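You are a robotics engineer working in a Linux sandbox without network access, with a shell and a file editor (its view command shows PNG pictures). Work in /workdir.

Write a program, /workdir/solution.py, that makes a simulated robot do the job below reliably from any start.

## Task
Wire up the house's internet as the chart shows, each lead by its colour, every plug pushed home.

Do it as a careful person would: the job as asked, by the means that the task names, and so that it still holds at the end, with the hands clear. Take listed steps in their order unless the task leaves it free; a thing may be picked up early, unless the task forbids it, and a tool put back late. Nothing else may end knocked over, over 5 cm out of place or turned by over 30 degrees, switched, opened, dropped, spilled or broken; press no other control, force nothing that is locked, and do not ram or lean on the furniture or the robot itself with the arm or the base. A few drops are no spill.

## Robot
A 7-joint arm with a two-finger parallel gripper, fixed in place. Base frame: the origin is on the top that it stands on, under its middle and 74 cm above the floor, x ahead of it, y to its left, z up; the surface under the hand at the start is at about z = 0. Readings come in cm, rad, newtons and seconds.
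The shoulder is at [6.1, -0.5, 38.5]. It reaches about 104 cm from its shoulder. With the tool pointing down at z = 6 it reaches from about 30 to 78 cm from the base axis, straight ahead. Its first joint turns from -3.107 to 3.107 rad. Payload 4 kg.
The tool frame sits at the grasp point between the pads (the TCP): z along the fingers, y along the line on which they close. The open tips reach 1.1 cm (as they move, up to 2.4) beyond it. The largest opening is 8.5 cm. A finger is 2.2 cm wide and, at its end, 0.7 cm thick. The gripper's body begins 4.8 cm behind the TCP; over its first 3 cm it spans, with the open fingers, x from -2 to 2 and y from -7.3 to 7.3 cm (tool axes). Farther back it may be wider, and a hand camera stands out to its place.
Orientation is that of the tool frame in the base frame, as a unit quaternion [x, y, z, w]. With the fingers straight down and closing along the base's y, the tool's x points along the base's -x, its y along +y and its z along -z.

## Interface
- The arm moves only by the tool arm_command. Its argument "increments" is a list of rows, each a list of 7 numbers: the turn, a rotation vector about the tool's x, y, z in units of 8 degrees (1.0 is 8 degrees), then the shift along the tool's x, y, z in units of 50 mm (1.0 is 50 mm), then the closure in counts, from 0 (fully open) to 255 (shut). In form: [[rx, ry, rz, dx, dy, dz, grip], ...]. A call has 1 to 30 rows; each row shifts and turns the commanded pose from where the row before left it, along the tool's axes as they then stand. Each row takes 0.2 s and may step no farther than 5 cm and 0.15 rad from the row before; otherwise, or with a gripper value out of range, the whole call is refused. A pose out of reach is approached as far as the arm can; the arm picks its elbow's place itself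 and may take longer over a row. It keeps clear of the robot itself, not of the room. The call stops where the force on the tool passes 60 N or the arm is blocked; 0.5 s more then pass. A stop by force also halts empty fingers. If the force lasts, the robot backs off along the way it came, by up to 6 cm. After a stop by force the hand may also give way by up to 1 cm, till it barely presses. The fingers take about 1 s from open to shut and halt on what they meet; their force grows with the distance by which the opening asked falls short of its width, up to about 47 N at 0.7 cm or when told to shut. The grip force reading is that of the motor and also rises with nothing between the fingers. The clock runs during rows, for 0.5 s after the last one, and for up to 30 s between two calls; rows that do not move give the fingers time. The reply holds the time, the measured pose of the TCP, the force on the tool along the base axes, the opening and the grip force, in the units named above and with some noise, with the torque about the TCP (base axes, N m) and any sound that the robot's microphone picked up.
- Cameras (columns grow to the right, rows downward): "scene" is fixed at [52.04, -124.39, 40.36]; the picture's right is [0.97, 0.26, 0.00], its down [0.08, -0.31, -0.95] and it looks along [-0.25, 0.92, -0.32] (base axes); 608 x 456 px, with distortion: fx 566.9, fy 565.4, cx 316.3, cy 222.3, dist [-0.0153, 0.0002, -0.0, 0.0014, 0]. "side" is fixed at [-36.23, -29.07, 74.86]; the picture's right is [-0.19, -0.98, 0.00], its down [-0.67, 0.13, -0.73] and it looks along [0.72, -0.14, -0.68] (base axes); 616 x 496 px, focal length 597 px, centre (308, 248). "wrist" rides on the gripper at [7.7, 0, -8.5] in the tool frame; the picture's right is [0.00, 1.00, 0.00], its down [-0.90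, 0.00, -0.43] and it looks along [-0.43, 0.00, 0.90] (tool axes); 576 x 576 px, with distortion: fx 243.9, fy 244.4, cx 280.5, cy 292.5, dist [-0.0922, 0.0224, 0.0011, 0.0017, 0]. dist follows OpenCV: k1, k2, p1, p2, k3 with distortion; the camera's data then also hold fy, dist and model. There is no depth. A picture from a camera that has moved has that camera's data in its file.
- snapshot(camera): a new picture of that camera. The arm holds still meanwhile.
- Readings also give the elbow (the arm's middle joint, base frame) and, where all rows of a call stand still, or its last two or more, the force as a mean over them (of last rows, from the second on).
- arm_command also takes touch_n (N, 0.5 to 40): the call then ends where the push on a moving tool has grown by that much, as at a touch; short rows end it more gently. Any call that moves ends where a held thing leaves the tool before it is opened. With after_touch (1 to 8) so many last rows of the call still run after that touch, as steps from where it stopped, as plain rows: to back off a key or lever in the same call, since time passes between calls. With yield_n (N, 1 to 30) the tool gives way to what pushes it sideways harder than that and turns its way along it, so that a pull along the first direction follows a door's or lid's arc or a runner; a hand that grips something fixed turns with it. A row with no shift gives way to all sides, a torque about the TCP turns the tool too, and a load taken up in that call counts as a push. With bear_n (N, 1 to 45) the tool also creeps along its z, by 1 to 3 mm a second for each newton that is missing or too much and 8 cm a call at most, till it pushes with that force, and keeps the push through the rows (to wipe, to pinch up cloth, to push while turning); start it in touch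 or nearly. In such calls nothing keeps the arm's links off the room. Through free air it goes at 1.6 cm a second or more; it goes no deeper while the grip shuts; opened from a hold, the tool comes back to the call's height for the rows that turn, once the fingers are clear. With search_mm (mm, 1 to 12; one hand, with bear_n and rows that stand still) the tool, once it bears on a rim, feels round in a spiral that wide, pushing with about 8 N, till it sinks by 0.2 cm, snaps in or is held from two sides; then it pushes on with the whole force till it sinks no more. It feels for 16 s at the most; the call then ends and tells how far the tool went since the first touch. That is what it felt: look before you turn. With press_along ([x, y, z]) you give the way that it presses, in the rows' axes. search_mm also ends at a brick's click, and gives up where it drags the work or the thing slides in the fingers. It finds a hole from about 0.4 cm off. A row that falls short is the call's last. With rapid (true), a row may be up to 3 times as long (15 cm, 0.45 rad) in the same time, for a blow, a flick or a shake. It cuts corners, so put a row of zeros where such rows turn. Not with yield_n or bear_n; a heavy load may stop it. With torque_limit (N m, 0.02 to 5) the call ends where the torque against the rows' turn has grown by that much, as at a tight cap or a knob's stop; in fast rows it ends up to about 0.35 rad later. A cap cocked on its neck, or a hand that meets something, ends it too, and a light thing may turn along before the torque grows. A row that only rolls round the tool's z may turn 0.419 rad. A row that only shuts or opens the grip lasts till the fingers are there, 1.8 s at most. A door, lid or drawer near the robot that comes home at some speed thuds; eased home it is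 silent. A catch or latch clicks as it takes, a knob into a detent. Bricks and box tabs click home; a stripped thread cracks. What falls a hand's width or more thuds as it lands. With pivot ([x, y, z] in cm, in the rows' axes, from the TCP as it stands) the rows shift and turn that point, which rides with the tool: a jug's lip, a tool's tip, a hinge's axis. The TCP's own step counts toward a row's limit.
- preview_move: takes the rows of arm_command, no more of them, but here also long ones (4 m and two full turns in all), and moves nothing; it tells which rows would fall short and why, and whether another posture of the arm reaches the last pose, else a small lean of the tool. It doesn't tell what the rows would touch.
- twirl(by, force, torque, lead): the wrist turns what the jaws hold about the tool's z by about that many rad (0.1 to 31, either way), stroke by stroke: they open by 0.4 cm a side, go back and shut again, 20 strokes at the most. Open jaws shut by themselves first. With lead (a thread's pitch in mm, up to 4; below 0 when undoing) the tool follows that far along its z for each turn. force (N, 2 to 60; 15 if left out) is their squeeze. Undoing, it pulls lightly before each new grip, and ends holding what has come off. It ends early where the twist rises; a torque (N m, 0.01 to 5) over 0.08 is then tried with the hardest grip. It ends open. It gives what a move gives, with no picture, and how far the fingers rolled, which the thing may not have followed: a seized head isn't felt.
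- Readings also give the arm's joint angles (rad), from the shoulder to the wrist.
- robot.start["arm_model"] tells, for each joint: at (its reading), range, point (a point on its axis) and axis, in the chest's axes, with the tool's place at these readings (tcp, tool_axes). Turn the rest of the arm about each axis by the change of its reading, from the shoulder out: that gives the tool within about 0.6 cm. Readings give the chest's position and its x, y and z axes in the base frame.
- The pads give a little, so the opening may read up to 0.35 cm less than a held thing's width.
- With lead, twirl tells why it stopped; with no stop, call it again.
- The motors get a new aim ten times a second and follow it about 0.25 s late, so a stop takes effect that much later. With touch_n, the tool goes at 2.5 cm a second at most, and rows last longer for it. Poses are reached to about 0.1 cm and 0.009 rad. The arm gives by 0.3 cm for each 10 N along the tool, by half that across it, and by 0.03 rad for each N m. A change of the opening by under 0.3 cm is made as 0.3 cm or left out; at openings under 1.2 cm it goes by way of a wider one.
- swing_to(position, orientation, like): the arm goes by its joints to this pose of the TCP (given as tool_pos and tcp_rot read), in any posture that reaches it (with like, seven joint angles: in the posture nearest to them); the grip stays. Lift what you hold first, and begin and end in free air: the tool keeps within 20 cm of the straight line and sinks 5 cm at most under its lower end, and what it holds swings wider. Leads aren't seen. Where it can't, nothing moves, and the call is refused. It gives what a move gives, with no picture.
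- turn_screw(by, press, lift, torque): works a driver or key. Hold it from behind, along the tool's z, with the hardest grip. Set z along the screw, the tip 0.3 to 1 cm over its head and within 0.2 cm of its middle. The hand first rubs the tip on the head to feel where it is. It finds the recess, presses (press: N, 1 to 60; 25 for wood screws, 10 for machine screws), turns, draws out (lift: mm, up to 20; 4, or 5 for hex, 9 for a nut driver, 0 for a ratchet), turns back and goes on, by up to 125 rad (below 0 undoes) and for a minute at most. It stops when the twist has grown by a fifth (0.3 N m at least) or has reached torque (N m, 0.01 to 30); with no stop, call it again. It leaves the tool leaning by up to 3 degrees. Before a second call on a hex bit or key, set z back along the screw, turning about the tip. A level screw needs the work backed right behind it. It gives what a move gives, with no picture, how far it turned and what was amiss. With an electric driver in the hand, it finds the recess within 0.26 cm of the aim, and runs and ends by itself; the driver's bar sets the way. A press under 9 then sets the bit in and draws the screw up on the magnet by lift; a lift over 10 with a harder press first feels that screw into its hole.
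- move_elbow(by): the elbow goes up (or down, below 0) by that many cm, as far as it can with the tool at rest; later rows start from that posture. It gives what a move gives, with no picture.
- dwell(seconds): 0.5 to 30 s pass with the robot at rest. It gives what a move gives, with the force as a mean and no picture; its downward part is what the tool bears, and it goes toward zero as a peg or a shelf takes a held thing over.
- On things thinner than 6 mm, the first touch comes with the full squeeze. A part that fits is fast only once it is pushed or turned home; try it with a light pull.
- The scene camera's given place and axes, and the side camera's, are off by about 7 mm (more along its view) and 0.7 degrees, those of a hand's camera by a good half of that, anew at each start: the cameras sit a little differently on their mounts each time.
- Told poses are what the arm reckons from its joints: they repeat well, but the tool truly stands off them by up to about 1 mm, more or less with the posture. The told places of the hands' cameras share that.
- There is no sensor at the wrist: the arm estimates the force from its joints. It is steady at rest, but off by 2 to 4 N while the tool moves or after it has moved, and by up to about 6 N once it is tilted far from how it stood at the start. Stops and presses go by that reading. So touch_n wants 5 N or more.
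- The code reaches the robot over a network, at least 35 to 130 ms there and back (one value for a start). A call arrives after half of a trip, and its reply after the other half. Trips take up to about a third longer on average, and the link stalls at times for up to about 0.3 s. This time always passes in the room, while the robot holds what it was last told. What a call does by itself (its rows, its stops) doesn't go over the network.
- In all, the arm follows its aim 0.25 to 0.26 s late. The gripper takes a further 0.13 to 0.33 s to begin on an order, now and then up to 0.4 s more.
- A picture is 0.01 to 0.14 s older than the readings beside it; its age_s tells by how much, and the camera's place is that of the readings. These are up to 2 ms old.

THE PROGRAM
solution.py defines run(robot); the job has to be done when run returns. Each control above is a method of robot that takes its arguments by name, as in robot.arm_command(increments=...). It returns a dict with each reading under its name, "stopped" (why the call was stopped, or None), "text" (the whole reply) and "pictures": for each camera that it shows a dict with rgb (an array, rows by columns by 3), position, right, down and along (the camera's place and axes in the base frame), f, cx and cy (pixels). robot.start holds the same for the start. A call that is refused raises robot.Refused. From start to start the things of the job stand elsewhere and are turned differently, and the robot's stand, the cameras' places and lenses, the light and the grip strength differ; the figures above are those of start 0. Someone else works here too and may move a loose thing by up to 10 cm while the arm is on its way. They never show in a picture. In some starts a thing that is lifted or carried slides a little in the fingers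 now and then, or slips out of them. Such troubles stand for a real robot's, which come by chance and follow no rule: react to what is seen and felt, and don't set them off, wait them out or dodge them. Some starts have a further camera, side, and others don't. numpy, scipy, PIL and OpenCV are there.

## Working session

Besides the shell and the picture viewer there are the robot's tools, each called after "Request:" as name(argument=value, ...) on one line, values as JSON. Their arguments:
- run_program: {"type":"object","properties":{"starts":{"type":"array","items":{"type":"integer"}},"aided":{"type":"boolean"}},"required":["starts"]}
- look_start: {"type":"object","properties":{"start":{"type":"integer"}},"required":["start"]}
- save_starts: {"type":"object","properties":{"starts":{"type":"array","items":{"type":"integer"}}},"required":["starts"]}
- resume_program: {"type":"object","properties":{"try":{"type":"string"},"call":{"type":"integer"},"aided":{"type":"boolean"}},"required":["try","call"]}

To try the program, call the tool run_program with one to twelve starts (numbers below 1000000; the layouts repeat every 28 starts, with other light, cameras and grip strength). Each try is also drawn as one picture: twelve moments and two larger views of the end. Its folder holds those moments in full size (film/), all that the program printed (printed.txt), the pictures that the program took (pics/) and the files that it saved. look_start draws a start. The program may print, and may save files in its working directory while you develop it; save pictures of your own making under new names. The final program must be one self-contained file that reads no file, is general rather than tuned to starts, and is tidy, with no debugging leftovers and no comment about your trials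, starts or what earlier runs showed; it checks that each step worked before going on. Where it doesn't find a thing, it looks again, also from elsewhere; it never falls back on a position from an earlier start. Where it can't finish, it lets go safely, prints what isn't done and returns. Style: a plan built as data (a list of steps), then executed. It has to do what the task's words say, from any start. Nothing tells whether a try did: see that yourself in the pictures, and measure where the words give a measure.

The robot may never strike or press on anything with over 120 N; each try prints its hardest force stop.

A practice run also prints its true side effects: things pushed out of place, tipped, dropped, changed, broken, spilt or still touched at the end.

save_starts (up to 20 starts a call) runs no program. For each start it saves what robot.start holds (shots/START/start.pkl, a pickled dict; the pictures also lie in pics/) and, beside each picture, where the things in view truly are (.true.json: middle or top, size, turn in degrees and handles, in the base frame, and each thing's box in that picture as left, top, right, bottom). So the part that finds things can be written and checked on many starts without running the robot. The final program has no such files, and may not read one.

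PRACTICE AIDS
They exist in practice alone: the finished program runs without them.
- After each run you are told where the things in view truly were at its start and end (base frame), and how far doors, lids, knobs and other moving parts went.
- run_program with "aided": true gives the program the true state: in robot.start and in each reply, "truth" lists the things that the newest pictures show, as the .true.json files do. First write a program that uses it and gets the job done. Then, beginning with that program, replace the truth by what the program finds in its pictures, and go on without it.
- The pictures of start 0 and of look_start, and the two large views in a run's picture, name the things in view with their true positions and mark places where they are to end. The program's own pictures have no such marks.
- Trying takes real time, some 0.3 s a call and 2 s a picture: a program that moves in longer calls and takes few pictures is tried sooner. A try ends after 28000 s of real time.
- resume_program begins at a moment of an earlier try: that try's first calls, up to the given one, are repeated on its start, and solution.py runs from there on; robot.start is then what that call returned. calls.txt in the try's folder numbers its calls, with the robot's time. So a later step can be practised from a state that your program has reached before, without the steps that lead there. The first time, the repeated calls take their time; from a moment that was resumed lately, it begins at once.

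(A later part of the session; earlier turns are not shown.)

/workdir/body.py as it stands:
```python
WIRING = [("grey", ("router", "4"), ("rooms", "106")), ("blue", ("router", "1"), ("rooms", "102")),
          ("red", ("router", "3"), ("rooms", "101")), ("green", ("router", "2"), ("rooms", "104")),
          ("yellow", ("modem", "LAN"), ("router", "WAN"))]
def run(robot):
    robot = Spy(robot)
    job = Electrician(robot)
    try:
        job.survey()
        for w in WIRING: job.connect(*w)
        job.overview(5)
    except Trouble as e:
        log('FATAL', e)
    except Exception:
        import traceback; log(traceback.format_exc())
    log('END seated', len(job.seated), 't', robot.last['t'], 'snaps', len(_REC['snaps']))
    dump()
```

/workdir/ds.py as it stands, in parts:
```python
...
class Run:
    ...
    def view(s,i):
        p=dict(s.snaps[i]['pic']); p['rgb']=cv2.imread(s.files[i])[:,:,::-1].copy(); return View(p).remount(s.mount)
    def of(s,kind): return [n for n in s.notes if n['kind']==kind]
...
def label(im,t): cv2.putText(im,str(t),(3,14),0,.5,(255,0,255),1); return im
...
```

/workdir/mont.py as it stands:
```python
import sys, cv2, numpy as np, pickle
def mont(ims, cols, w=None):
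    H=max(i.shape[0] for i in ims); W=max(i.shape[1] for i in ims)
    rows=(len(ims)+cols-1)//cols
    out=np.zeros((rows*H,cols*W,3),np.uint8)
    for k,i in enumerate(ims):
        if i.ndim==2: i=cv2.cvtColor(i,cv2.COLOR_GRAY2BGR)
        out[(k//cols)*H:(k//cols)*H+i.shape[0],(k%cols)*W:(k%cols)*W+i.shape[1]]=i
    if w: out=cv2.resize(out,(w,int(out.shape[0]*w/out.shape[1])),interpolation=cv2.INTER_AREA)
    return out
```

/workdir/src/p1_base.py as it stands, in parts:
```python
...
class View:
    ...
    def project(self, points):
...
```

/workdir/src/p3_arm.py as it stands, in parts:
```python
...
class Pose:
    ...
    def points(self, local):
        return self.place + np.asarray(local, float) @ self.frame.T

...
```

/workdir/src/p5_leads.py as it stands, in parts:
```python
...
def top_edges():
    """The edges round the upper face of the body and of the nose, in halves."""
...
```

```bash
cd /workdir; grep -v "push\|held over\|held grasp\|hardest\|heard: snap" runs/013_start12/log.txt | cut -c1-135 | sed -n '20,100p' | grep -v "^    \[" | head -64
```

```text
   held front TRUE d=[0.1, -0.07, -0.02] yaw-0 tilt90 z[2.8, 4.2]
red ('router', '3') t 256.3 snap 51
  plug [29.57, -9.1, 0.73] [13.19, 0.65, -4.48] q 0.77 res 0.36 3 TRUE d=[0.03, 0.05, -0.03] yaw+1 tilt90 z[0.0, 1.4]
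  grip 16 boot serves cost 0.93 in way 0.21
  TROUBLE the fingers met something on their way down
red ('router', '3') t 283.3 snap 57
  plug [29.87, -8.99, 0.78] [14.04, 1.42, -3.14] q 0.77 res 0.39 3 TRUE d=[0.12, 0.03, -0.08] yaw+1 tilt90 z[0.0, 1.4]
  grip 17 boot serves cost 1.14 in way 0.21
  took 0.88 err [0.01, -0.02, 0.02] F [-1.0, -0.9, -2.0]
  TROUBLE the arm was stopped on its way: stopped in row 21: the force on the tool changed by as much as was asked; the commanded pose 
red ('router', '3') t 326.4 snap 64
  plug [11.68, -5.68, 1.44] [12.59, 10.25, -3.17] q 0.9 res 0.27 3 TRUE d=[0.1, 0.06, -0.03] yaw+0 tilt80 z[0.2, 2.5]
  grip 0 body serves cost 0.0 in way 0.0
  took 1.6 err [-0.0, 0.04, -0.01] F [-2.9, -0.8, -0.4]
   held front TRUE d=[0.15, -0.05, -0.06] yaw+0 tilt90 z[2.6, 4.1]
red ('rooms', '101') t 369.7 snap 73
  plug [31.44, -5.9, 0.66] [-46.39, 2.34, 4.11] q 0.82 res 0.41 3 TRUE d=[0.06, -0.03, 0.04] yaw-2 tilt90 z[0.0, 1.4]
  grip 19 boot serves cost 1.04 in way 0.19
  took 0.88 err [-0.06, -0.01, 0.0] F [-3.0, -1.7, 2.0]
   held front TRUE d=[-0.03, 0.15, -0.69] yaw+2 tilt66 z[1.1, 4.5]
   felt [0.24, 3.49, 1.07]
  TROUBLE the red plug does not go in
red ('rooms', '101') t 434.6 snap 82
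  plug [13.11, 1.75, 1.01] [40.49, 4.49, -13.62] q 0.9 res 0.46 3 TRUE d=[-0.03, 0.04, -0.01] yaw-0 tilt86 z[-0.1, 2.1]
  TROUBLE the plug lies out of the hand's reach
red ('rooms', '101') t 455.7 snap 87
  plug [13.12, 1.69, 1.07] [39.31, 3.62, -17.64] q 0.9 res 0.22 3 TRUE d=[0.03, 0.03, -0.07] yaw+1 tilt86 z[-0.1, 2.1]
  grip 25 boot serves cost 1.07 in way 0.0
  TROUBLE the fingers met something on their way down
red ('rooms', '101') t 485.4 snap 93
  plug [13.1, 1.68, 1.06] [40.0, 4.57, -13.12] q 0.89 res 0.25 3 TRUE d=[0.1, -0.06, -0.08] yaw+1 tilt86 z[-0.1, 2.1]
  grip 25 boot serves cost 1.67 in way 0.0
  TROUBLE the fingers met something on their way down
red ('rooms', '101') t 516.4 snap 99
  plug [13.13, 1.68, 1.07] [38.89, 5.02, -16.46] q 0.88 res 0.3 3 TRUE d=[0.13, -0.03, -0.09] yaw+2 tilt86 z[-0.1, 2.1]
  grip 25 boot serves cost 2.27 in way 0.0
  TROUBLE the fingers met something on their way down
red ('rooms', '101') t 546.7 snap 105
  plug [13.11, 1.71, 1.02] [39.4, 4.83, -15.59] q 0.9 res 0.26 3 TRUE d=[0.08, -0.04, -0.03] yaw+2 tilt86 z[-0.1, 2.1]
  grip 41 boot SHIFT cost 2.7 in way 0.0
  TROUBLE the fingers met something on their way down
red ('rooms', '101') t 577.1 snap 111
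  plug [13.14, 1.71, 1.09] [39.17, 3.78, -17.34] q 0.9 res 0.34 3 TRUE d=[0.1, -0.0, -0.09] yaw+2 tilt86 z[-0.1, 2.1]
  grip 25 boot serves cost 3.01 in way 0.0
  TROUBLE the fingers met something on their way down
red ('rooms', '101') t 607.0 snap 117
  plug [13.13, 1.7, 1.08] [39.33, 4.96, -17.8] q 0.88 res 0.28 3 TRUE d=[0.11, -0.01, -0.08] yaw+2 tilt86 z[-0.1, 2.1]
  grip 41 boot SHIFT cost 3.46 in way 0.0
  TROUBLE the fingers met something on their way down
red ('rooms', '101') t 637.0 snap 123
  plug [13.11, 1.72, 1.03] [39.4, 4.13, -16.44] q 0.88 res 0.24 3 TRUE d=[0.07, -0.03, -0.05] yaw+2 tilt86 z[-0.1, 2.1]
  grip 25 boot serves cost 3.77 in way 0.0
  TROUBLE the fingers met something on their way down
green ('rooms', '104') t 668.2 snap 129
  plug [-15.41, -12.41, 0.68] [-12.81, 0.6, -0.21] q 0.91 res 0.24 3 TRUE d=[0.09, -0.01, 0.01] yaw-0 tilt90 z[0.0, 1.4]
  grip 0 body serves cost 0.0 in way 0.0
  took 1.6 err [-0.01, -0.03, -0.03] F [-1.0, -3.6, 1.1]
   held front TRUE d=[0.11, -0.01, 0.04] yaw-0 tilt90 z[2.7, 4.2]
green ('router', '2') t 731.3 snap 138
  plug [-3.36, -16.1, 0.85] [82.34, 7.34, -5.87] q 0.92 res 0.25 3 TRUE d=[0.03, 0.02, -0.05] yaw+2 tilt84 z[-0.1, 1.8]
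  grip 28 body SHIFT cost 1.69 in way 0.03
  took 1.63 err [-0.04, -0.05, -0.04] F [-2.2, -1.4, -1.5]
  spot [4.14, -12.0, 0.7] 25.0 busy 0.0
green ('router', '2') t 770.8 snap 144
```

```bash
cd /workdir; cat > show.py <<'E'
# usage: show.py run "idx list" [zoom] [cols] [crop x0,y0,x1,y1]
from ds import *
r=Run(sys.argv[1]); z=float(sys.argv[3]) if len(sys.argv)>3 else .65; cols=int(sys.argv[4]) if len(sys.argv)>4 else 4
x0,y0,x1,y1=eval(sys.argv[5]) if len(sys.argv)>5 else (0,0,576,420)
ims=[label(cv2.resize(np.ascontiguousarray(r.view(i%len(r.snaps)).rgb[y0:y1,x0:x1,::-1]),None,fx=z,fy=z,interpolation=cv2.INTER_AREA if z<1 else cv2.INTER_CUBIC),i) for i in eval(sys.argv[2])]
cv2.imwrite('tmp/a.png',mont(ims,cols))
E
python show.py 013_start12 "[50,52,63,72,77,79,81,137,-1]" .85 3 "0,40,576,440"; grep -n "forearm" runs/013_start12/log.txt | head -1 | cut -c1-400; grep -B8 "forearm" runs/013_start12/log.txt | head -9 | cut -c1-140
```

```text
186:    [644 arm_command t=842]  ['out of reach, approached as far as the arm can: row 3 (row 3: joint 7 at its end (1 is at the shoulder); short by 0.9 cm and 0.017 rad)', 'the forearm leant on something, up to 9 N', 'stops so far: 2']
    [638 arm_command t=835]  ['stops so far: 1']
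   push [-0.03, 1.47, 0.26] [-0.67, -31.2, -15.9] 1.6
    [639 arm_command t=837] stopped in row 3: the arm was blocked; the commanded pose is now the measured one ['stops so far: 2', 'stopped i
   push [0.0, 1.52, 0.25] [-1.3, -1.2, -2.5] 1.6
    [640 arm_command t=838]  ['stops so far: 2']
    [641 arm_command t=839]  ['stops so far: 2']
    [642 arm_command t=840]  ['out of reach, approached as far as the arm can: row 1 (row 1: joint 7 at its end (1 is at the shoulder); shor
    [643 arm_command t=841]  ['out of reach, approached as far as the arm can: row 2 (row 2: joint 7 at its end (1 is at the shoulder); shor
    [644 arm_command t=842]  ['out of reach, approached as far as the arm can: row 3 (row 3: joint 7 at its end (1 is at the shoulder); shor
```

View /workdir/tmp/a.png

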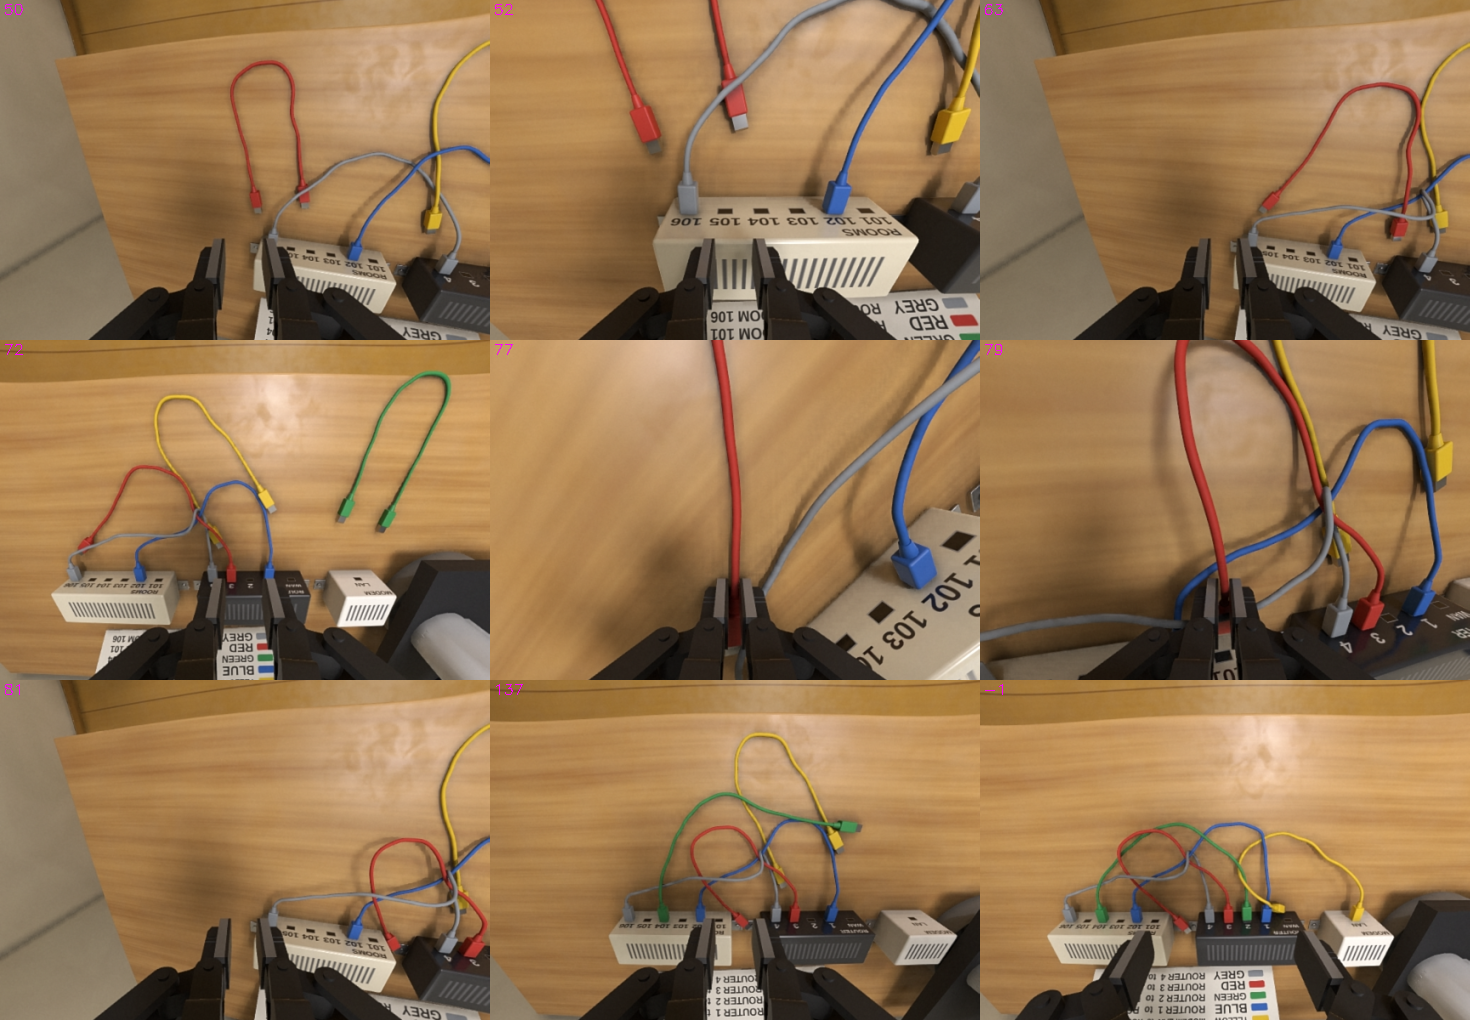

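```bash
cd /workdir; sed -n 166,184p runs/013_start12/log.txt | cut -c1-210; grep -n "joint 7" runs/013_start12/log.txt | head -2 | cut -c1-100;  ls runs/013_start12/film | head -20; sed -n '600,640p' runs/013_start12/calls.txt | tr '\n' ';' | cut -c1-300
```

```text
    [632 arm_command t=828]  ['stops so far: 1']
   push [-0.05, 1.21, 0.22] [-0.79, -10.7, -2.8] 1.6
    [633 arm_command t=829]  ['stops so far: 1']
   push [-0.05, 1.24, 0.22] [-1.18, -21.1, -6.0] 1.6
    [634 arm_command t=830]  ['stops so far: 1']
   push [-0.08, 1.28, 0.23] [-0.87, -28.7, -8.7] 1.6
    [635 arm_command t=831]  ['stops so far: 1']
   push [-0.08, 1.32, 0.23] [0.83, -29.7, -7.0] 1.6
    [636 arm_command t=833]  ['stops so far: 1']
   push [-0.03, 1.37, 0.23] [-0.37, -29.3, -9.6] 1.6
    [637 arm_command t=834]  ['stops so far: 1']
   push [-0.04, 1.42, 0.24] [-2.47, -30.6, -14.6] 1.6
    [638 arm_command t=835]  ['stops so far: 1']
   push [-0.03, 1.47, 0.26] [-0.67, -31.2, -15.9] 1.6
    [639 arm_command t=837] stopped in row 3: the arm was blocked; the commanded pose is now the measured one ['stops so far: 2', 'stopped in row 3: the arm was blocked; the commanded pose is now the measured o
   push [0.0, 1.52, 0.25] [-1.3, -1.2, -2.5] 1.6
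    [640 arm_command t=838]  ['stops so far: 2']
    [641 arm_command t=839]  ['stops so far: 2']
    [642 arm_command t=840]  ['out of reach, approached as far as the arm can: row 1 (row 1: joint 7 at its end (1 is at the shoulder); short by 0.3 cm and 0.0 rad)', 'stops so far: 2']
184:    [642 arm_command t=840]  ['out of reach, approached as far as the arm can: row 1 (row 1: joi
185:    [643 arm_command t=841]  ['out of reach, approached as far as the arm can: row 2 (row 2: joi
00_0s.png
01_36s.png
02_92s.png
03_131s.png
04_193s.png
05_296s.png
06_411s.png
07_626s.png
08_744s.png
09_870s.png
10_1074s.png
11_1229s.png
600 775.7 s preview_move;601 775.9 s preview_move;602 777.5 s arm_command;603 777.6 s snapshot;604 777.9 s preview_move;605 780.1 s arm_command;606 780.3 s snapshot;607 781.4 s preview_move;608 784.3 s arm_command;609 785.1 s arm_command;610 785.2 s snapshot;611 788.6 s arm_command;612 790.2 s arm_c
```

View /workdir/runs/013_start12/film.png

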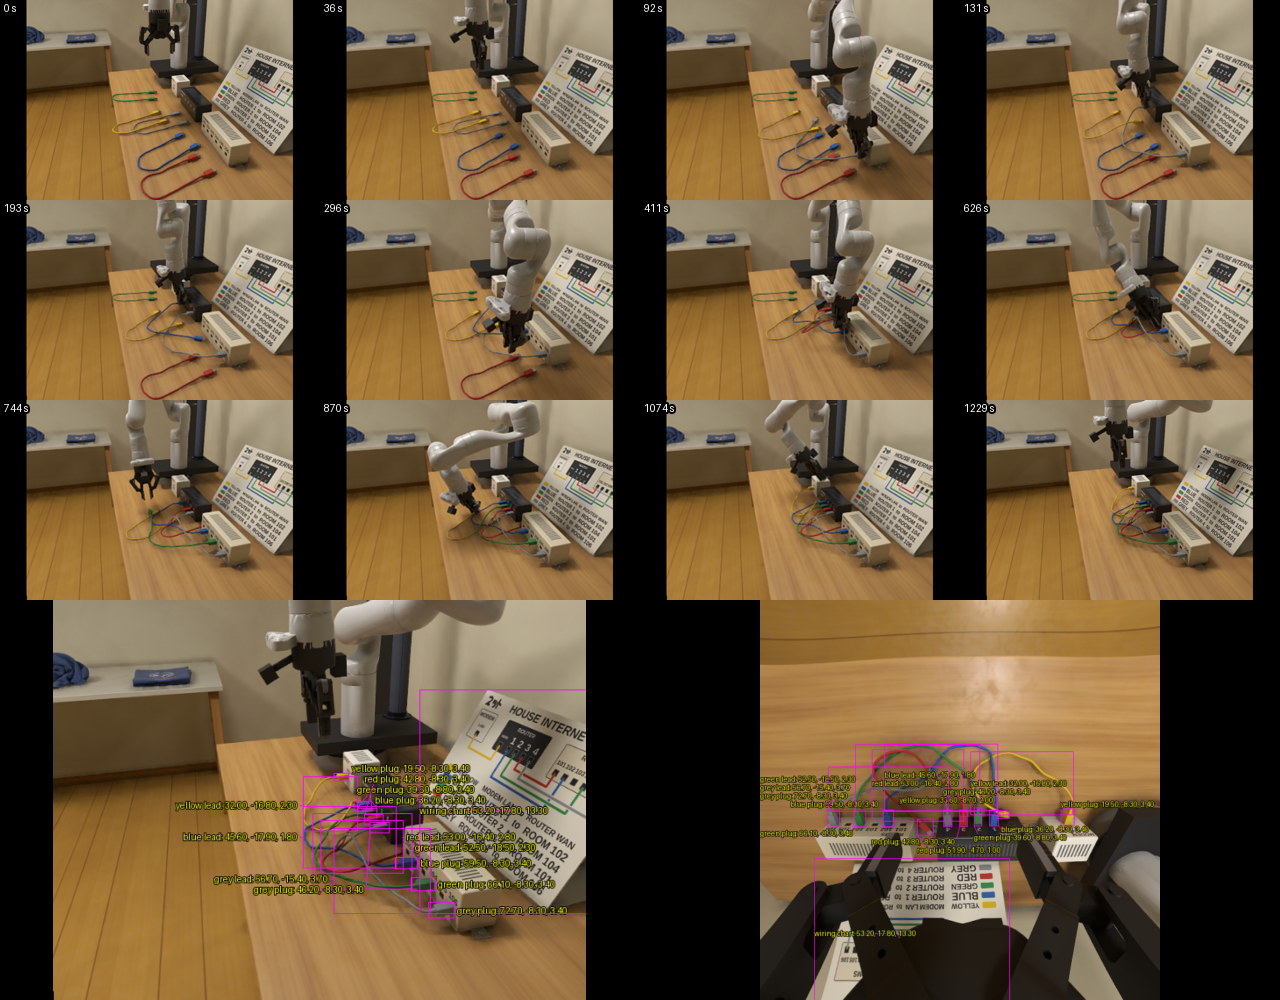

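```bash
cd /workdir; cat > t_h.py <<'E'
from ds import *
ims=[[],[],[]]
for d,keep in (('013_start0',(0,2,4,6,8,9)),('013_start12',(0,1,6,8))):
    r=Run(d); H=r.of('held'); G=[]
    for n in H:
        if n['tag']=='grasp': G.append([])
        G[-1].append(n)
    G=[g for g in G if len(g)==3]
    for k in keep:
        if k>=len(G): continue
        for i,n in enumerate(G[k]):
            v=r.view(n['snap']-1); p=Pose(n['place'],n['frame']); o=np.round(v.project(p.place)).astype(int)-[25,62]
            im=cv2.resize(np.ascontiguousarray(v.rgb[o[1]:o[1]+110,o[0]:o[0]+50,::-1]),None,fx=3,fy=3,interpolation=cv2.INTER_CUBIC)
            for e in top_edges():
                q=((v.project(p.points(e))-o+.5)*3-.5).astype(int); cv2.circle(im,tuple(q[0]),1,(255,0,255),-1)
            ims[i].append(label(im,n['snap']-1))
cv2.imwrite('tmp/a.png',mont(ims[0]+ims[1]+ims[2],len(ims[0])))
E
python t_h.py; grep "held" runs/013_start0/log.txt | sed -n '7,9p;13,15p;19,21p;25,27p' | cut -c1-100
```

```text
   held grasp TRUE d=[0.09, -0.03, 0.04] yaw-0 tilt90 z[0.0, 1.4]
   held over TRUE d=[0.08, -0.0, -0.44] yaw-0 tilt95 z[5.5, 7.4]
   held front TRUE d=[0.1, -0.03, -0.43] yaw+0 tilt95 z[2.0, 3.9]
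   held grasp TRUE d=[0.02, -0.0, 0.04] yaw+0 tilt90 z[0.0, 1.5]
   held over TRUE d=[0.01, -0.01, 0.09] yaw-0 tilt92 z[6.3, 7.9]
   held front TRUE d=[0.03, -0.01, 0.06] yaw+0 tilt93 z[2.7, 4.3]
   held grasp TRUE d=[0.03, -0.08, 0.07] yaw+0 tilt90 z[0.0, 1.4]
   held over TRUE d=[0.05, 0.02, 0.05] yaw-0 tilt94 z[6.1, 7.9]
   held front TRUE d=[0.01, -0.08, 0.06] yaw+0 tilt95 z[2.6, 4.4]
   held grasp TRUE d=[0.09, -0.04, -0.0] yaw+1 tilt90 z[0.0, 1.4]
   held over TRUE d=[-0.3, 0.31, -1.23] yaw+12 tilt46 z[3.4, 8.0]
   held front TRUE d=[-0.26, 0.35, -1.21] yaw+13 tilt46 z[0.0, 4.6]
```

View /workdir/tmp/a.png

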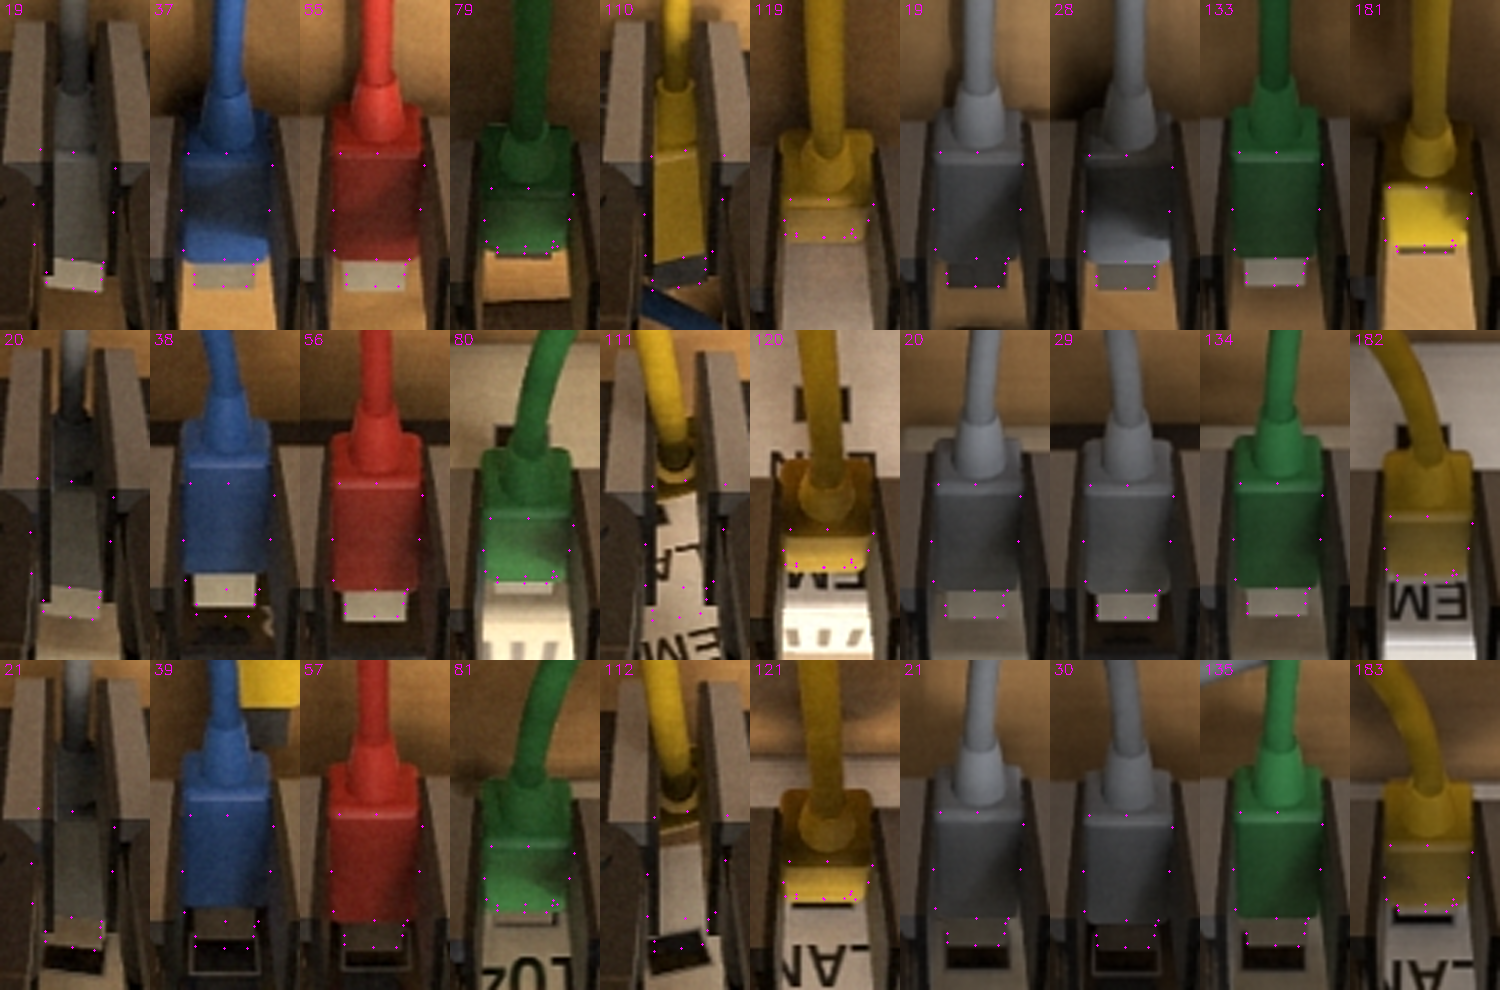

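```bash
cd /workdir && ls && cat build.sh && wc -l src/*.py dev_head.py body.py && cat src/p1_base.py
```

```text
ba0.py
body.py
build.sh
camlib.py
dev_head.py
ds.py
exlib.py
last.sh
lay.py
mont.py
pics
runs
shots
shots.py
show.py
solution.py
src
start0
t_c.py
t_d.py
t_e.py
t_f.py
t_g.py
t_geo.py
t_h.py
t_j.py
t_m.py
t_row.py
tex0.py
tmp
#!/bin/bash
# development build: parts + harness + body
cat src/p[0-9]*.py dev_head.py ${1:-body.py} > solution.py && python -c "import ast;ast.parse(open('solution.py').read())"
  157 src/p1_base.py
  207 src/p2_row.py
  171 src/p3_arm.py
   95 src/p4_site.py
  257 src/p5_leads.py
   78 src/p6_grips.py
  329 src/p7_job.py
   39 dev_head.py
   16 body.py
 1349 total
"""Wire modem, router and room panel with five coloured leads, as the chart shows.

Lengths are in cm, angles in degrees unless a name says otherwise, and all places are in
the robot's base frame.  A frame is a 3 x 3 matrix whose columns are its axes.
"""
from dataclasses import dataclass, field

import cv2
import numpy as np
from scipy import ndimage
from scipy.optimize import least_squares
from scipy.spatial.transform import Rotation

UP = np.array([0.0, 0.0, 1.0])

# ------------------------------------------------------------------ the equipment

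SOCKET_Z = 3.45
SOCKET_PITCH = 3.3
BOX_DEPTH = 6.7


@dataclass(frozen=True)
class Box:
    """A device.  Places on its front are measured from its middle, to the right."""
    place: float        # of its middle along the row
    width: float
    height: float
    dark: bool
    sockets: dict       # label: place
    title: tuple        # text, place, height above the table


BOXES = {
    "modem": Box(-19.5, 8.8, 8.6, False, {"LAN": -0.05}, ("MODEM", -1.6, 7.5)),
    "router": Box(0.0, 18.7, 7.9, True,
                  {"WAN": -7.0, **{str(i + 1): -2.8 + SOCKET_PITCH * i for i in range(4)}},
                  ("ROUTER", -5.9, 6.8)),
    "rooms": Box(25.5, 20.6, 7.9, False,
                 {str(101 + i): -8.25 + SOCKET_PITCH * i for i in range(6)},
                 ("ROOMS", -6.8, 6.8)),
}

# A plug's own axes are forward, left and up, from the middle of its length.
NOSE_END, BODY_FRONT, BODY_REAR, BOOT_END = 2.55, 1.28, -1.55, -2.55
PLUG_WIDTH, PLUG_HEIGHT = 1.6, 1.4
BOOT_WIDTH, CABLE_WIDTH = 0.93, 0.45


class Trouble(Exception):
    """A step did not work out."""


# ------------------------------------------------------------------ geometry

def unit(v):
    return v / np.linalg.norm(v, axis=-1, keepdims=True)


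def heading(yaw):
    return np.array([np.cos(np.radians(yaw)), np.sin(np.radians(yaw)), 0.0])


def yaw_of(v):
    return float(np.degrees(np.arctan2(v[1], v[0])))


def wrap(angle):
    return (angle + 180.0) % 360.0 - 180.0


def turn(axis, angle):
    return Rotation.from_rotvec(np.radians(angle) * np.asarray(axis, float)).as_matrix()


def angle_between(frame_a, frame_b):
    return float(np.degrees(Rotation.from_matrix(frame_a.T @ frame_b).magnitude()))


def level_frame(yaw):
    """Axes forward, left and up."""
    return turn(UP, yaw)


def hand_frame(yaw, pitch=0.0, roll=0.0):
    """Fingers down, camera at the rear; pitch leans the hand back, roll to the right."""
    return (level_frame(yaw) @ turn([1, 0, 0], roll) @ turn([0, 1, 0], -pitch)
            @ np.diag([-1.0, 1.0, -1.0]))


class View:
    """A picture together with its camera."""

    def __init__(self, picture):
        self.rgb = np.asarray(picture["rgb"], np.uint8)
        self.told_place = np.array(picture["position"], float)
        axes = np.array([picture["right"], picture["down"], picture["along"]], float).T
        self.told_axes = Rotation.from_matrix(axes).as_matrix()
        self.focal = np.array([picture["f"], picture.get("fy", picture["f"])], float)
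        self.centre = np.array([picture["cx"], picture["cy"]], float)
        self.dist = np.array(picture.get("dist", np.zeros(5)), float)
        self.remount(np.zeros(6))

    def remount(self, error):
        """Correct the camera by a shift and a rotation vector in its own axes."""
        self.place = self.told_place + self.told_axes @ error[:3]
        self.axes = self.told_axes @ Rotation.from_rotvec(error[3:]).as_matrix()
        return self

    def project(self, points):
        local = (np.asarray(points, float) - self.place) @ self.axes
        depth = np.maximum(local[..., 2], 1e-3)
        x, y = np.clip(local[..., 0] / depth, -3, 3), np.clip(local[..., 1] / depth, -3, 3)
        k1, k2, p1, p2, k3 = self.dist
        r = x * x + y * y
        gain = 1 + r * (k1 + r * (k2 + r * k3))
        bent = np.stack([x * gain + 2 * p1 * x * y + p2 * (r + 2 * x * x),
                         y * gain + 2 * p2 * x * y + p1 * (r + 2 * y * y)], -1)
        return bent * self.focal + self.centre

    def rays(self, pixels):
        pixels = np.asarray(pixels, float)
        flat = ((pixels - self.centre) / self.focal).reshape(-1, 1, 2)
        flat = cv2.undistortPointsIter(flat, np.eye(3), self.dist, None, None, (3, 30, 1e-9))
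        local = np.c_[flat.reshape(-1, 2), np.ones(len(flat))]
        return unit(local @ self.axes.T).reshape(pixels.shape[:-1] + (3,))

    def on_level(self, pixels, z):
        """Where the rays through these pixels reach the height z."""
        rays = self.rays(pixels)
        return self.place + rays * ((z - self.place[2]) / rays[..., 2])[..., None]

    def sample(self, image, points, outside=0.0):
        """What an image of this view holds at a grid of points."""
        pixels = self.project(points).astype(np.float32)
        return cv2.remap(image, pixels[..., 0], pixels[..., 1], cv2.INTER_LINEAR,
                         borderMode=cv2.BORDER_CONSTANT, borderValue=(outside,) * 3)


def plane_grid(origin, across, down, columns, rows):
    """Points origin + column * across + row * down, by rows and columns."""
    return origin + np.asarray(columns)[None, :, None] * across + np.asarray(rows)[:, None, None] * down


def peak(score):
    """The highest value of a map and its column and row, to a fraction of a cell."""
    _, best, _, (x, y) = cv2.minMaxLoc(score)

    def refined(line, i):
        if not 0 < i < len(line) - 1:
            return float(i)
        bend = line[i - 1] - 2 * line[i] + line[i + 1]
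        return i + (0.5 * (line[i - 1] - line[i + 1]) / bend if bend < 0 else 0.0)

    return best, refined(score[y], x), refined(score[:, x], y)
```

```bash
cd /workdir && cat src/p3_arm.py src/p4_site.py
```

```text
# ------------------------------------------------------------------ the arm

SHOULDER = np.array([6.0, 0.0, 38.5])
HAND_LENGTH = 30.95             # from the wrist to the TCP
WRIST_REACH = (25.5, 73.0)      # from the shoulder
CAMERA = np.array([7.7, 0.0, -8.5])
CAMERA_TILT = 25.5
TIP = 2.4                       # how far the nearly shut fingers reach beyond the TCP
OPEN, SHUT = 0, 255


def grip_for(opening):
    return int(np.interp(opening, [0.0, 0.88, 1.52, 2.15, 3.0, 3.52, 5.25, 8.5],
                         [255, 230, 210, 190, 165, 150, 100, 0]))


@dataclass(frozen=True)
class Pose:
    place: np.ndarray
    frame: np.ndarray

    def __matmul__(self, inner):
        return Pose(self.place + self.frame @ inner.place, self.frame @ inner.frame)

    def inverse(self):
        return Pose(-self.frame.T @ self.place, self.frame.T)

    def shifted(self, by):
        return Pose(self.place + by, self.frame)

    def at_height(self, z):
        return self.shifted((z - self.place[2]) * UP)

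    def points(self, local):
        return self.place + np.asarray(local, float) @ self.frame.T

    def local(self, points):
        return (np.asarray(points, float) - self.place) @ self.frame


def wrist_of(hand):
    return hand.place - HAND_LENGTH * hand.frame[:, 2]


def within_reach(hand, margin=0.0):
    return WRIST_REACH[0] + margin <= np.linalg.norm(wrist_of(hand) - SHOULDER) <= WRIST_REACH[1] - margin


def drawn_in(hand):
    """The nearest pose at the same height that the arm reaches."""
    arm = wrist_of(hand) - SHOULDER
    least, most = np.sqrt(np.maximum(np.square(WRIST_REACH) - arm[2] ** 2, 0))
    spread = np.hypot(*arm[:2])
    return hand.shifted(arm * [1, 1, 0] * (np.clip(spread, least + 0.01, most - 0.01) / spread - 1))


def between(start, goal, spacing=6.0):
    """Poses along the straight way to a goal, the goal included."""
    swing = Rotation.from_matrix(start.frame.T @ goal.frame).as_rotvec()
    count = int(max(np.linalg.norm(goal.place - start.place), 25 * np.linalg.norm(swing)) / spacing) + 1
    return [Pose(start.place + (goal.place - start.place) * share,
                 start.frame @ Rotation.from_rotvec(swing * share).as_matrix())
            for share in np.arange(1, count + 1) / count]


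def hand_outline(opening):
    """Points on the outside of the gripper and its camera, in the tool frame."""
    half = opening / 2
    levels = [(1.1, half + 0.7, 0.0), (1.1, half + 1.2, 0.8), (1.1, half + 1.4, 3.0),
              (1.35, half + 2.6, 4.3), (1.95, half + 2.6, 5.2), (1.35, half + 4.2, 6.5),
              (1.95, half + 2.0, 7.5), (1.2, 6.9, 9.0), (3.75, 3.75, 10.0)]
    points = [(sx * x, sy * y, TIP - up) for x, y, up in levels for sx in (-1, 1) for sy in (-1, 1)]
    points += [(x, y, z) for x, z in ((9.8, -8.0), (-6.0, -7.5)) for y in (-2.5, 2.5)]
    return np.array(points)


class Arm:
    """Straight moves of the hand, and its camera."""

    def __init__(self, robot):
        self.robot = robot
        self.grip = OPEN
        self.mount = np.zeros(6)
        self.read(robot.start)
        self.aim = self.pose

    def read(self, reply):
        self.pose = Pose(np.array(reply["tool_pos"], float),
                         Rotation.from_quat(reply["tcp_rot"]).as_matrix())
        self.force = np.array(reply["force"], float)
        self.width = reply["width"]
        self.joints = reply["joint angles"]
        self.stopped = reply["stopped"]
        self.text = reply["text"]
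        if self.stopped or "out of reach" in self.text:
            self.aim = self.pose

    def rows(self, start, goals, step):
        """Rows along straight lines through the goals, slowing down before the last."""
        rows = []
        for goal in goals:
            shift = goal.place - start.place
            swing = Rotation.from_matrix(start.frame.T @ goal.frame).as_rotvec()
            count = max(np.linalg.norm(shift) / step, np.linalg.norm(swing) / min(0.14, 0.05 * step))
            shares = [1.0] * max(1, int(np.ceil(count)))
            if goal is goals[-1] and count > 1 and step > 1:
                shares += [0.5, 0.15]
            done = 0.0
            for share in np.array(shares) / sum(shares):
                frame = start.frame @ Rotation.from_rotvec(swing * done).as_matrix()
                row = [*np.degrees(swing * share) / 8, *frame.T @ shift * share / 5]
                rows.append([float(value) for value in row] + [self.grip])
                done += share
            start = goal
        return rows

    def steer(self, *goals, step=4.0, **options):
        """Lead the commanded pose through the goals; False if the arm was stopped."""
        rows = self.rows(self.aim, goals, step)
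        self.aim = goals[-1]
        for first in range(0, len(rows), 30):
            self.read(self.robot.arm_command(increments=rows[first:first + 30], **options))
            if self.stopped:
                return False
        return True

    def is_at(self, goal, within):
        return (np.linalg.norm(self.pose.place - goal.place) < within
                and angle_between(self.pose.frame, goal.frame) < 4 * within + 0.2)

    def move(self, *goals, step=4.0, within=0.5, **options):
        """Go through free air, and close in on the last goal."""
        for _ in range(4):
            self.aim = self.pose
            if not self.steer(*goals, step=step, **options):
                raise Trouble(f"the arm was stopped on its way: {self.stopped}")
            if self.is_at(goals[-1], within):
                return
            goals, step = goals[-1:], min(step, 2.0)
        if not self.is_at(goals[-1], 2 * within + 0.1):
            raise Trouble("the arm does not reach the place")

    def can_follow(self, *goals):
        rows = self.rows(self.pose, goals, 400.0)
        return "would fall short" not in self.robot.preview_move(increments=rows)

    def swing(self, goal):
        """Go to a pose by the joints, ending with the elbow up and the wrist unwound."""
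        azimuth = np.radians(yaw_of(goal.place - SHOULDER))
        wrist = np.radians(wrap(yaw_of(-goal.frame[:, 0]) - np.degrees(azimuth) - 180))
        self.read(self.robot.swing_to(
            position=goal.place.tolist(), orientation=Rotation.from_matrix(goal.frame).as_quat().tolist(),
            like=[float(azimuth), 0.4, 0.0, 1.4, 0.0, 1.3, float(wrist)]))
        self.aim = self.pose

    def set_jaws(self, grip):
        self.grip = grip
        self.read(self.robot.arm_command(increments=[[0, 0, 0, 0, 0, 0, grip]]))

    def look(self):
        picture = self.robot.snapshot(camera="wrist")["pictures"]["wrist"]
        return View(picture).remount(self.mount)


def camera_pose(target, yaw, pitch, roll, distance, aside=0.0):
    """The hand's pose that has a target in its picture, so many degrees above the middle."""
    frame = hand_frame(yaw, pitch, roll)
    tilt = np.radians(CAMERA_TILT - aside)
    return Pose(target - frame @ (CAMERA + distance * np.array([-np.sin(tilt), 0, np.cos(tilt)])), frame)


# ------------------------------------------------------------------ surveying the site

TRAVEL_Z = 40.0
# Close looks at the sockets: place along the row, then the hand's yaw, pitch and roll.
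SURVEY_LOOKS = [(-18, 0, 35, 0), (-15, 25, 30, -10), (-9, -20, 35, 12), (-2, 25, 35, 0),
                (2, -25, 22, -12), (11, 10, 30, 15), (19, -10, 35, -15), (25, 15, 30, -15),
                (25, -30, 30, 0), (29, -15, 25, -22)]


class Site:
    """The row of devices.  Its own axes are along the row, inward and up, from the router's foot."""

    def __init__(self, fronts):
        self.fronts = fronts
        router = fronts["router"]
        self.yaw = router.yaw
        self.pose = Pose(router.foot, level_frame(self.yaw - 90))
        self.wood = None

    def device_shapes(self):
        return [self.pose.points([(box.place + side * (box.width / 2 + 0.2), inward, z) for side in (-1, 0, 1)
                                  for inward in (-0.2, BOX_DEPTH) for z in (0, box.height + 0.1)])
                for box in BOXES.values()]

    def hand(self, along, inward, z, yaw=0.0, pitch=0.0):
        return Pose(self.pose.points([along, inward, z]), hand_frame(self.yaw + yaw, pitch))

    def seat(self, socket):
        """The pose of a plug that is home in this socket."""
        front = self.fronts[socket[0]]
        return Pose(front.socket(socket[1]) - BODY_FRONT * front.inward, level_frame(front.yaw))

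    def clearance(self, points):
        """How far points stay from the devices and from the chart that leans back behind them."""
        along, inward, z = np.moveaxis(self.pose.local(points), -1, 0)
        gaps = [BOX_DEPTH + 0.2 * z - inward]
        for box in BOXES.values():
            gaps.append(np.max([np.abs(along - box.place) - box.width / 2, -inward, z - box.height], axis=0))
        return np.min(gaps, axis=0)

    def admits(self, hand, opening, margin=0.15, floor=-0.08):
        """Whether the arm reaches this pose with the hand clear of the equipment and above a floor."""
        outline = hand.points(hand_outline(opening))
        return (within_reach(hand) and self.pose.local(wrist_of(hand))[1] < 4.0
                and -88 < wrap(yaw_of(-hand.frame[:, 0]) - self.yaw) < 110
                and self.clearance(outline).min() > margin and outline[:, 2].min() > floor)


def rough_rows(robot, arm):
    """Sightings of the row, first by the fixed cameras, then from above by the hand's."""
    for camera in ("side", "scene"):
        if camera in robot.start["pictures"]:
            yield find_row(View(robot.start["pictures"][camera]))
    for radius in (45, 35, 55):
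        for azimuth in (-65, -20, 25, -100, 70):
            arm.swing(Pose(SHOULDER * [1, 1, 0] + radius * heading(azimuth) + TRAVEL_Z * UP,
                           hand_frame(azimuth + 100, 10)))
            yield find_row(arm.look())


def locate_row(robot, arm):
    """The devices' fronts, seen by the hand's camera from a safe distance."""
    for rough in filter(None, rough_rows(robot, arm)):
        site = Site(row_at(*rough))
        above = site.hand(0, -18, TRAVEL_Z)
        arm.swing(above)
        arm.move(site.hand(0, -17, 24, pitch=25))
        view = arm.look()
        found = match_row(view, *rough, reach=8.0)
        if found:
            fronts = {name: match_front(view, front, 1.2, 0, 0.1) for name, front in row_at(*found).items()}
            if min(front.match for front in fronts.values()) > 0.35:
                return fronts
        arm.move(above)
    raise Trouble("the modem, router and room panel were not found")


def survey(robot, arm):
    """Measure the sockets' places, and how the hand's camera sits on its mount."""
    arm.move(arm.pose.at_height(TRAVEL_Z))
    fronts = locate_row(robot, arm)
    site, views = Site(fronts), []
    for distance in (20, 22, 18):
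        for along, yaw, pitch, roll in SURVEY_LOOKS:
            hand = camera_pose(site.pose.points([along, 0, SOCKET_Z]), site.yaw + yaw, pitch, roll, distance)
            if site.admits(hand, 8.5, margin=1.0) and within_reach(hand, 1.0):
                arm.move(hand.shifted(-3 * fronts["router"].inward), hand)
                views.append(arm.look())
        for reach in (1.1, 0.4, 0.25):
            fronts, arm.mount, counts = adjust(views, fronts, arm.mount, reach)
        if counts["modem"] >= 2 and min(counts["router"], counts["rooms"]) >= 8:
            return Site(fronts)
    raise Trouble("the sockets could not be measured")
```

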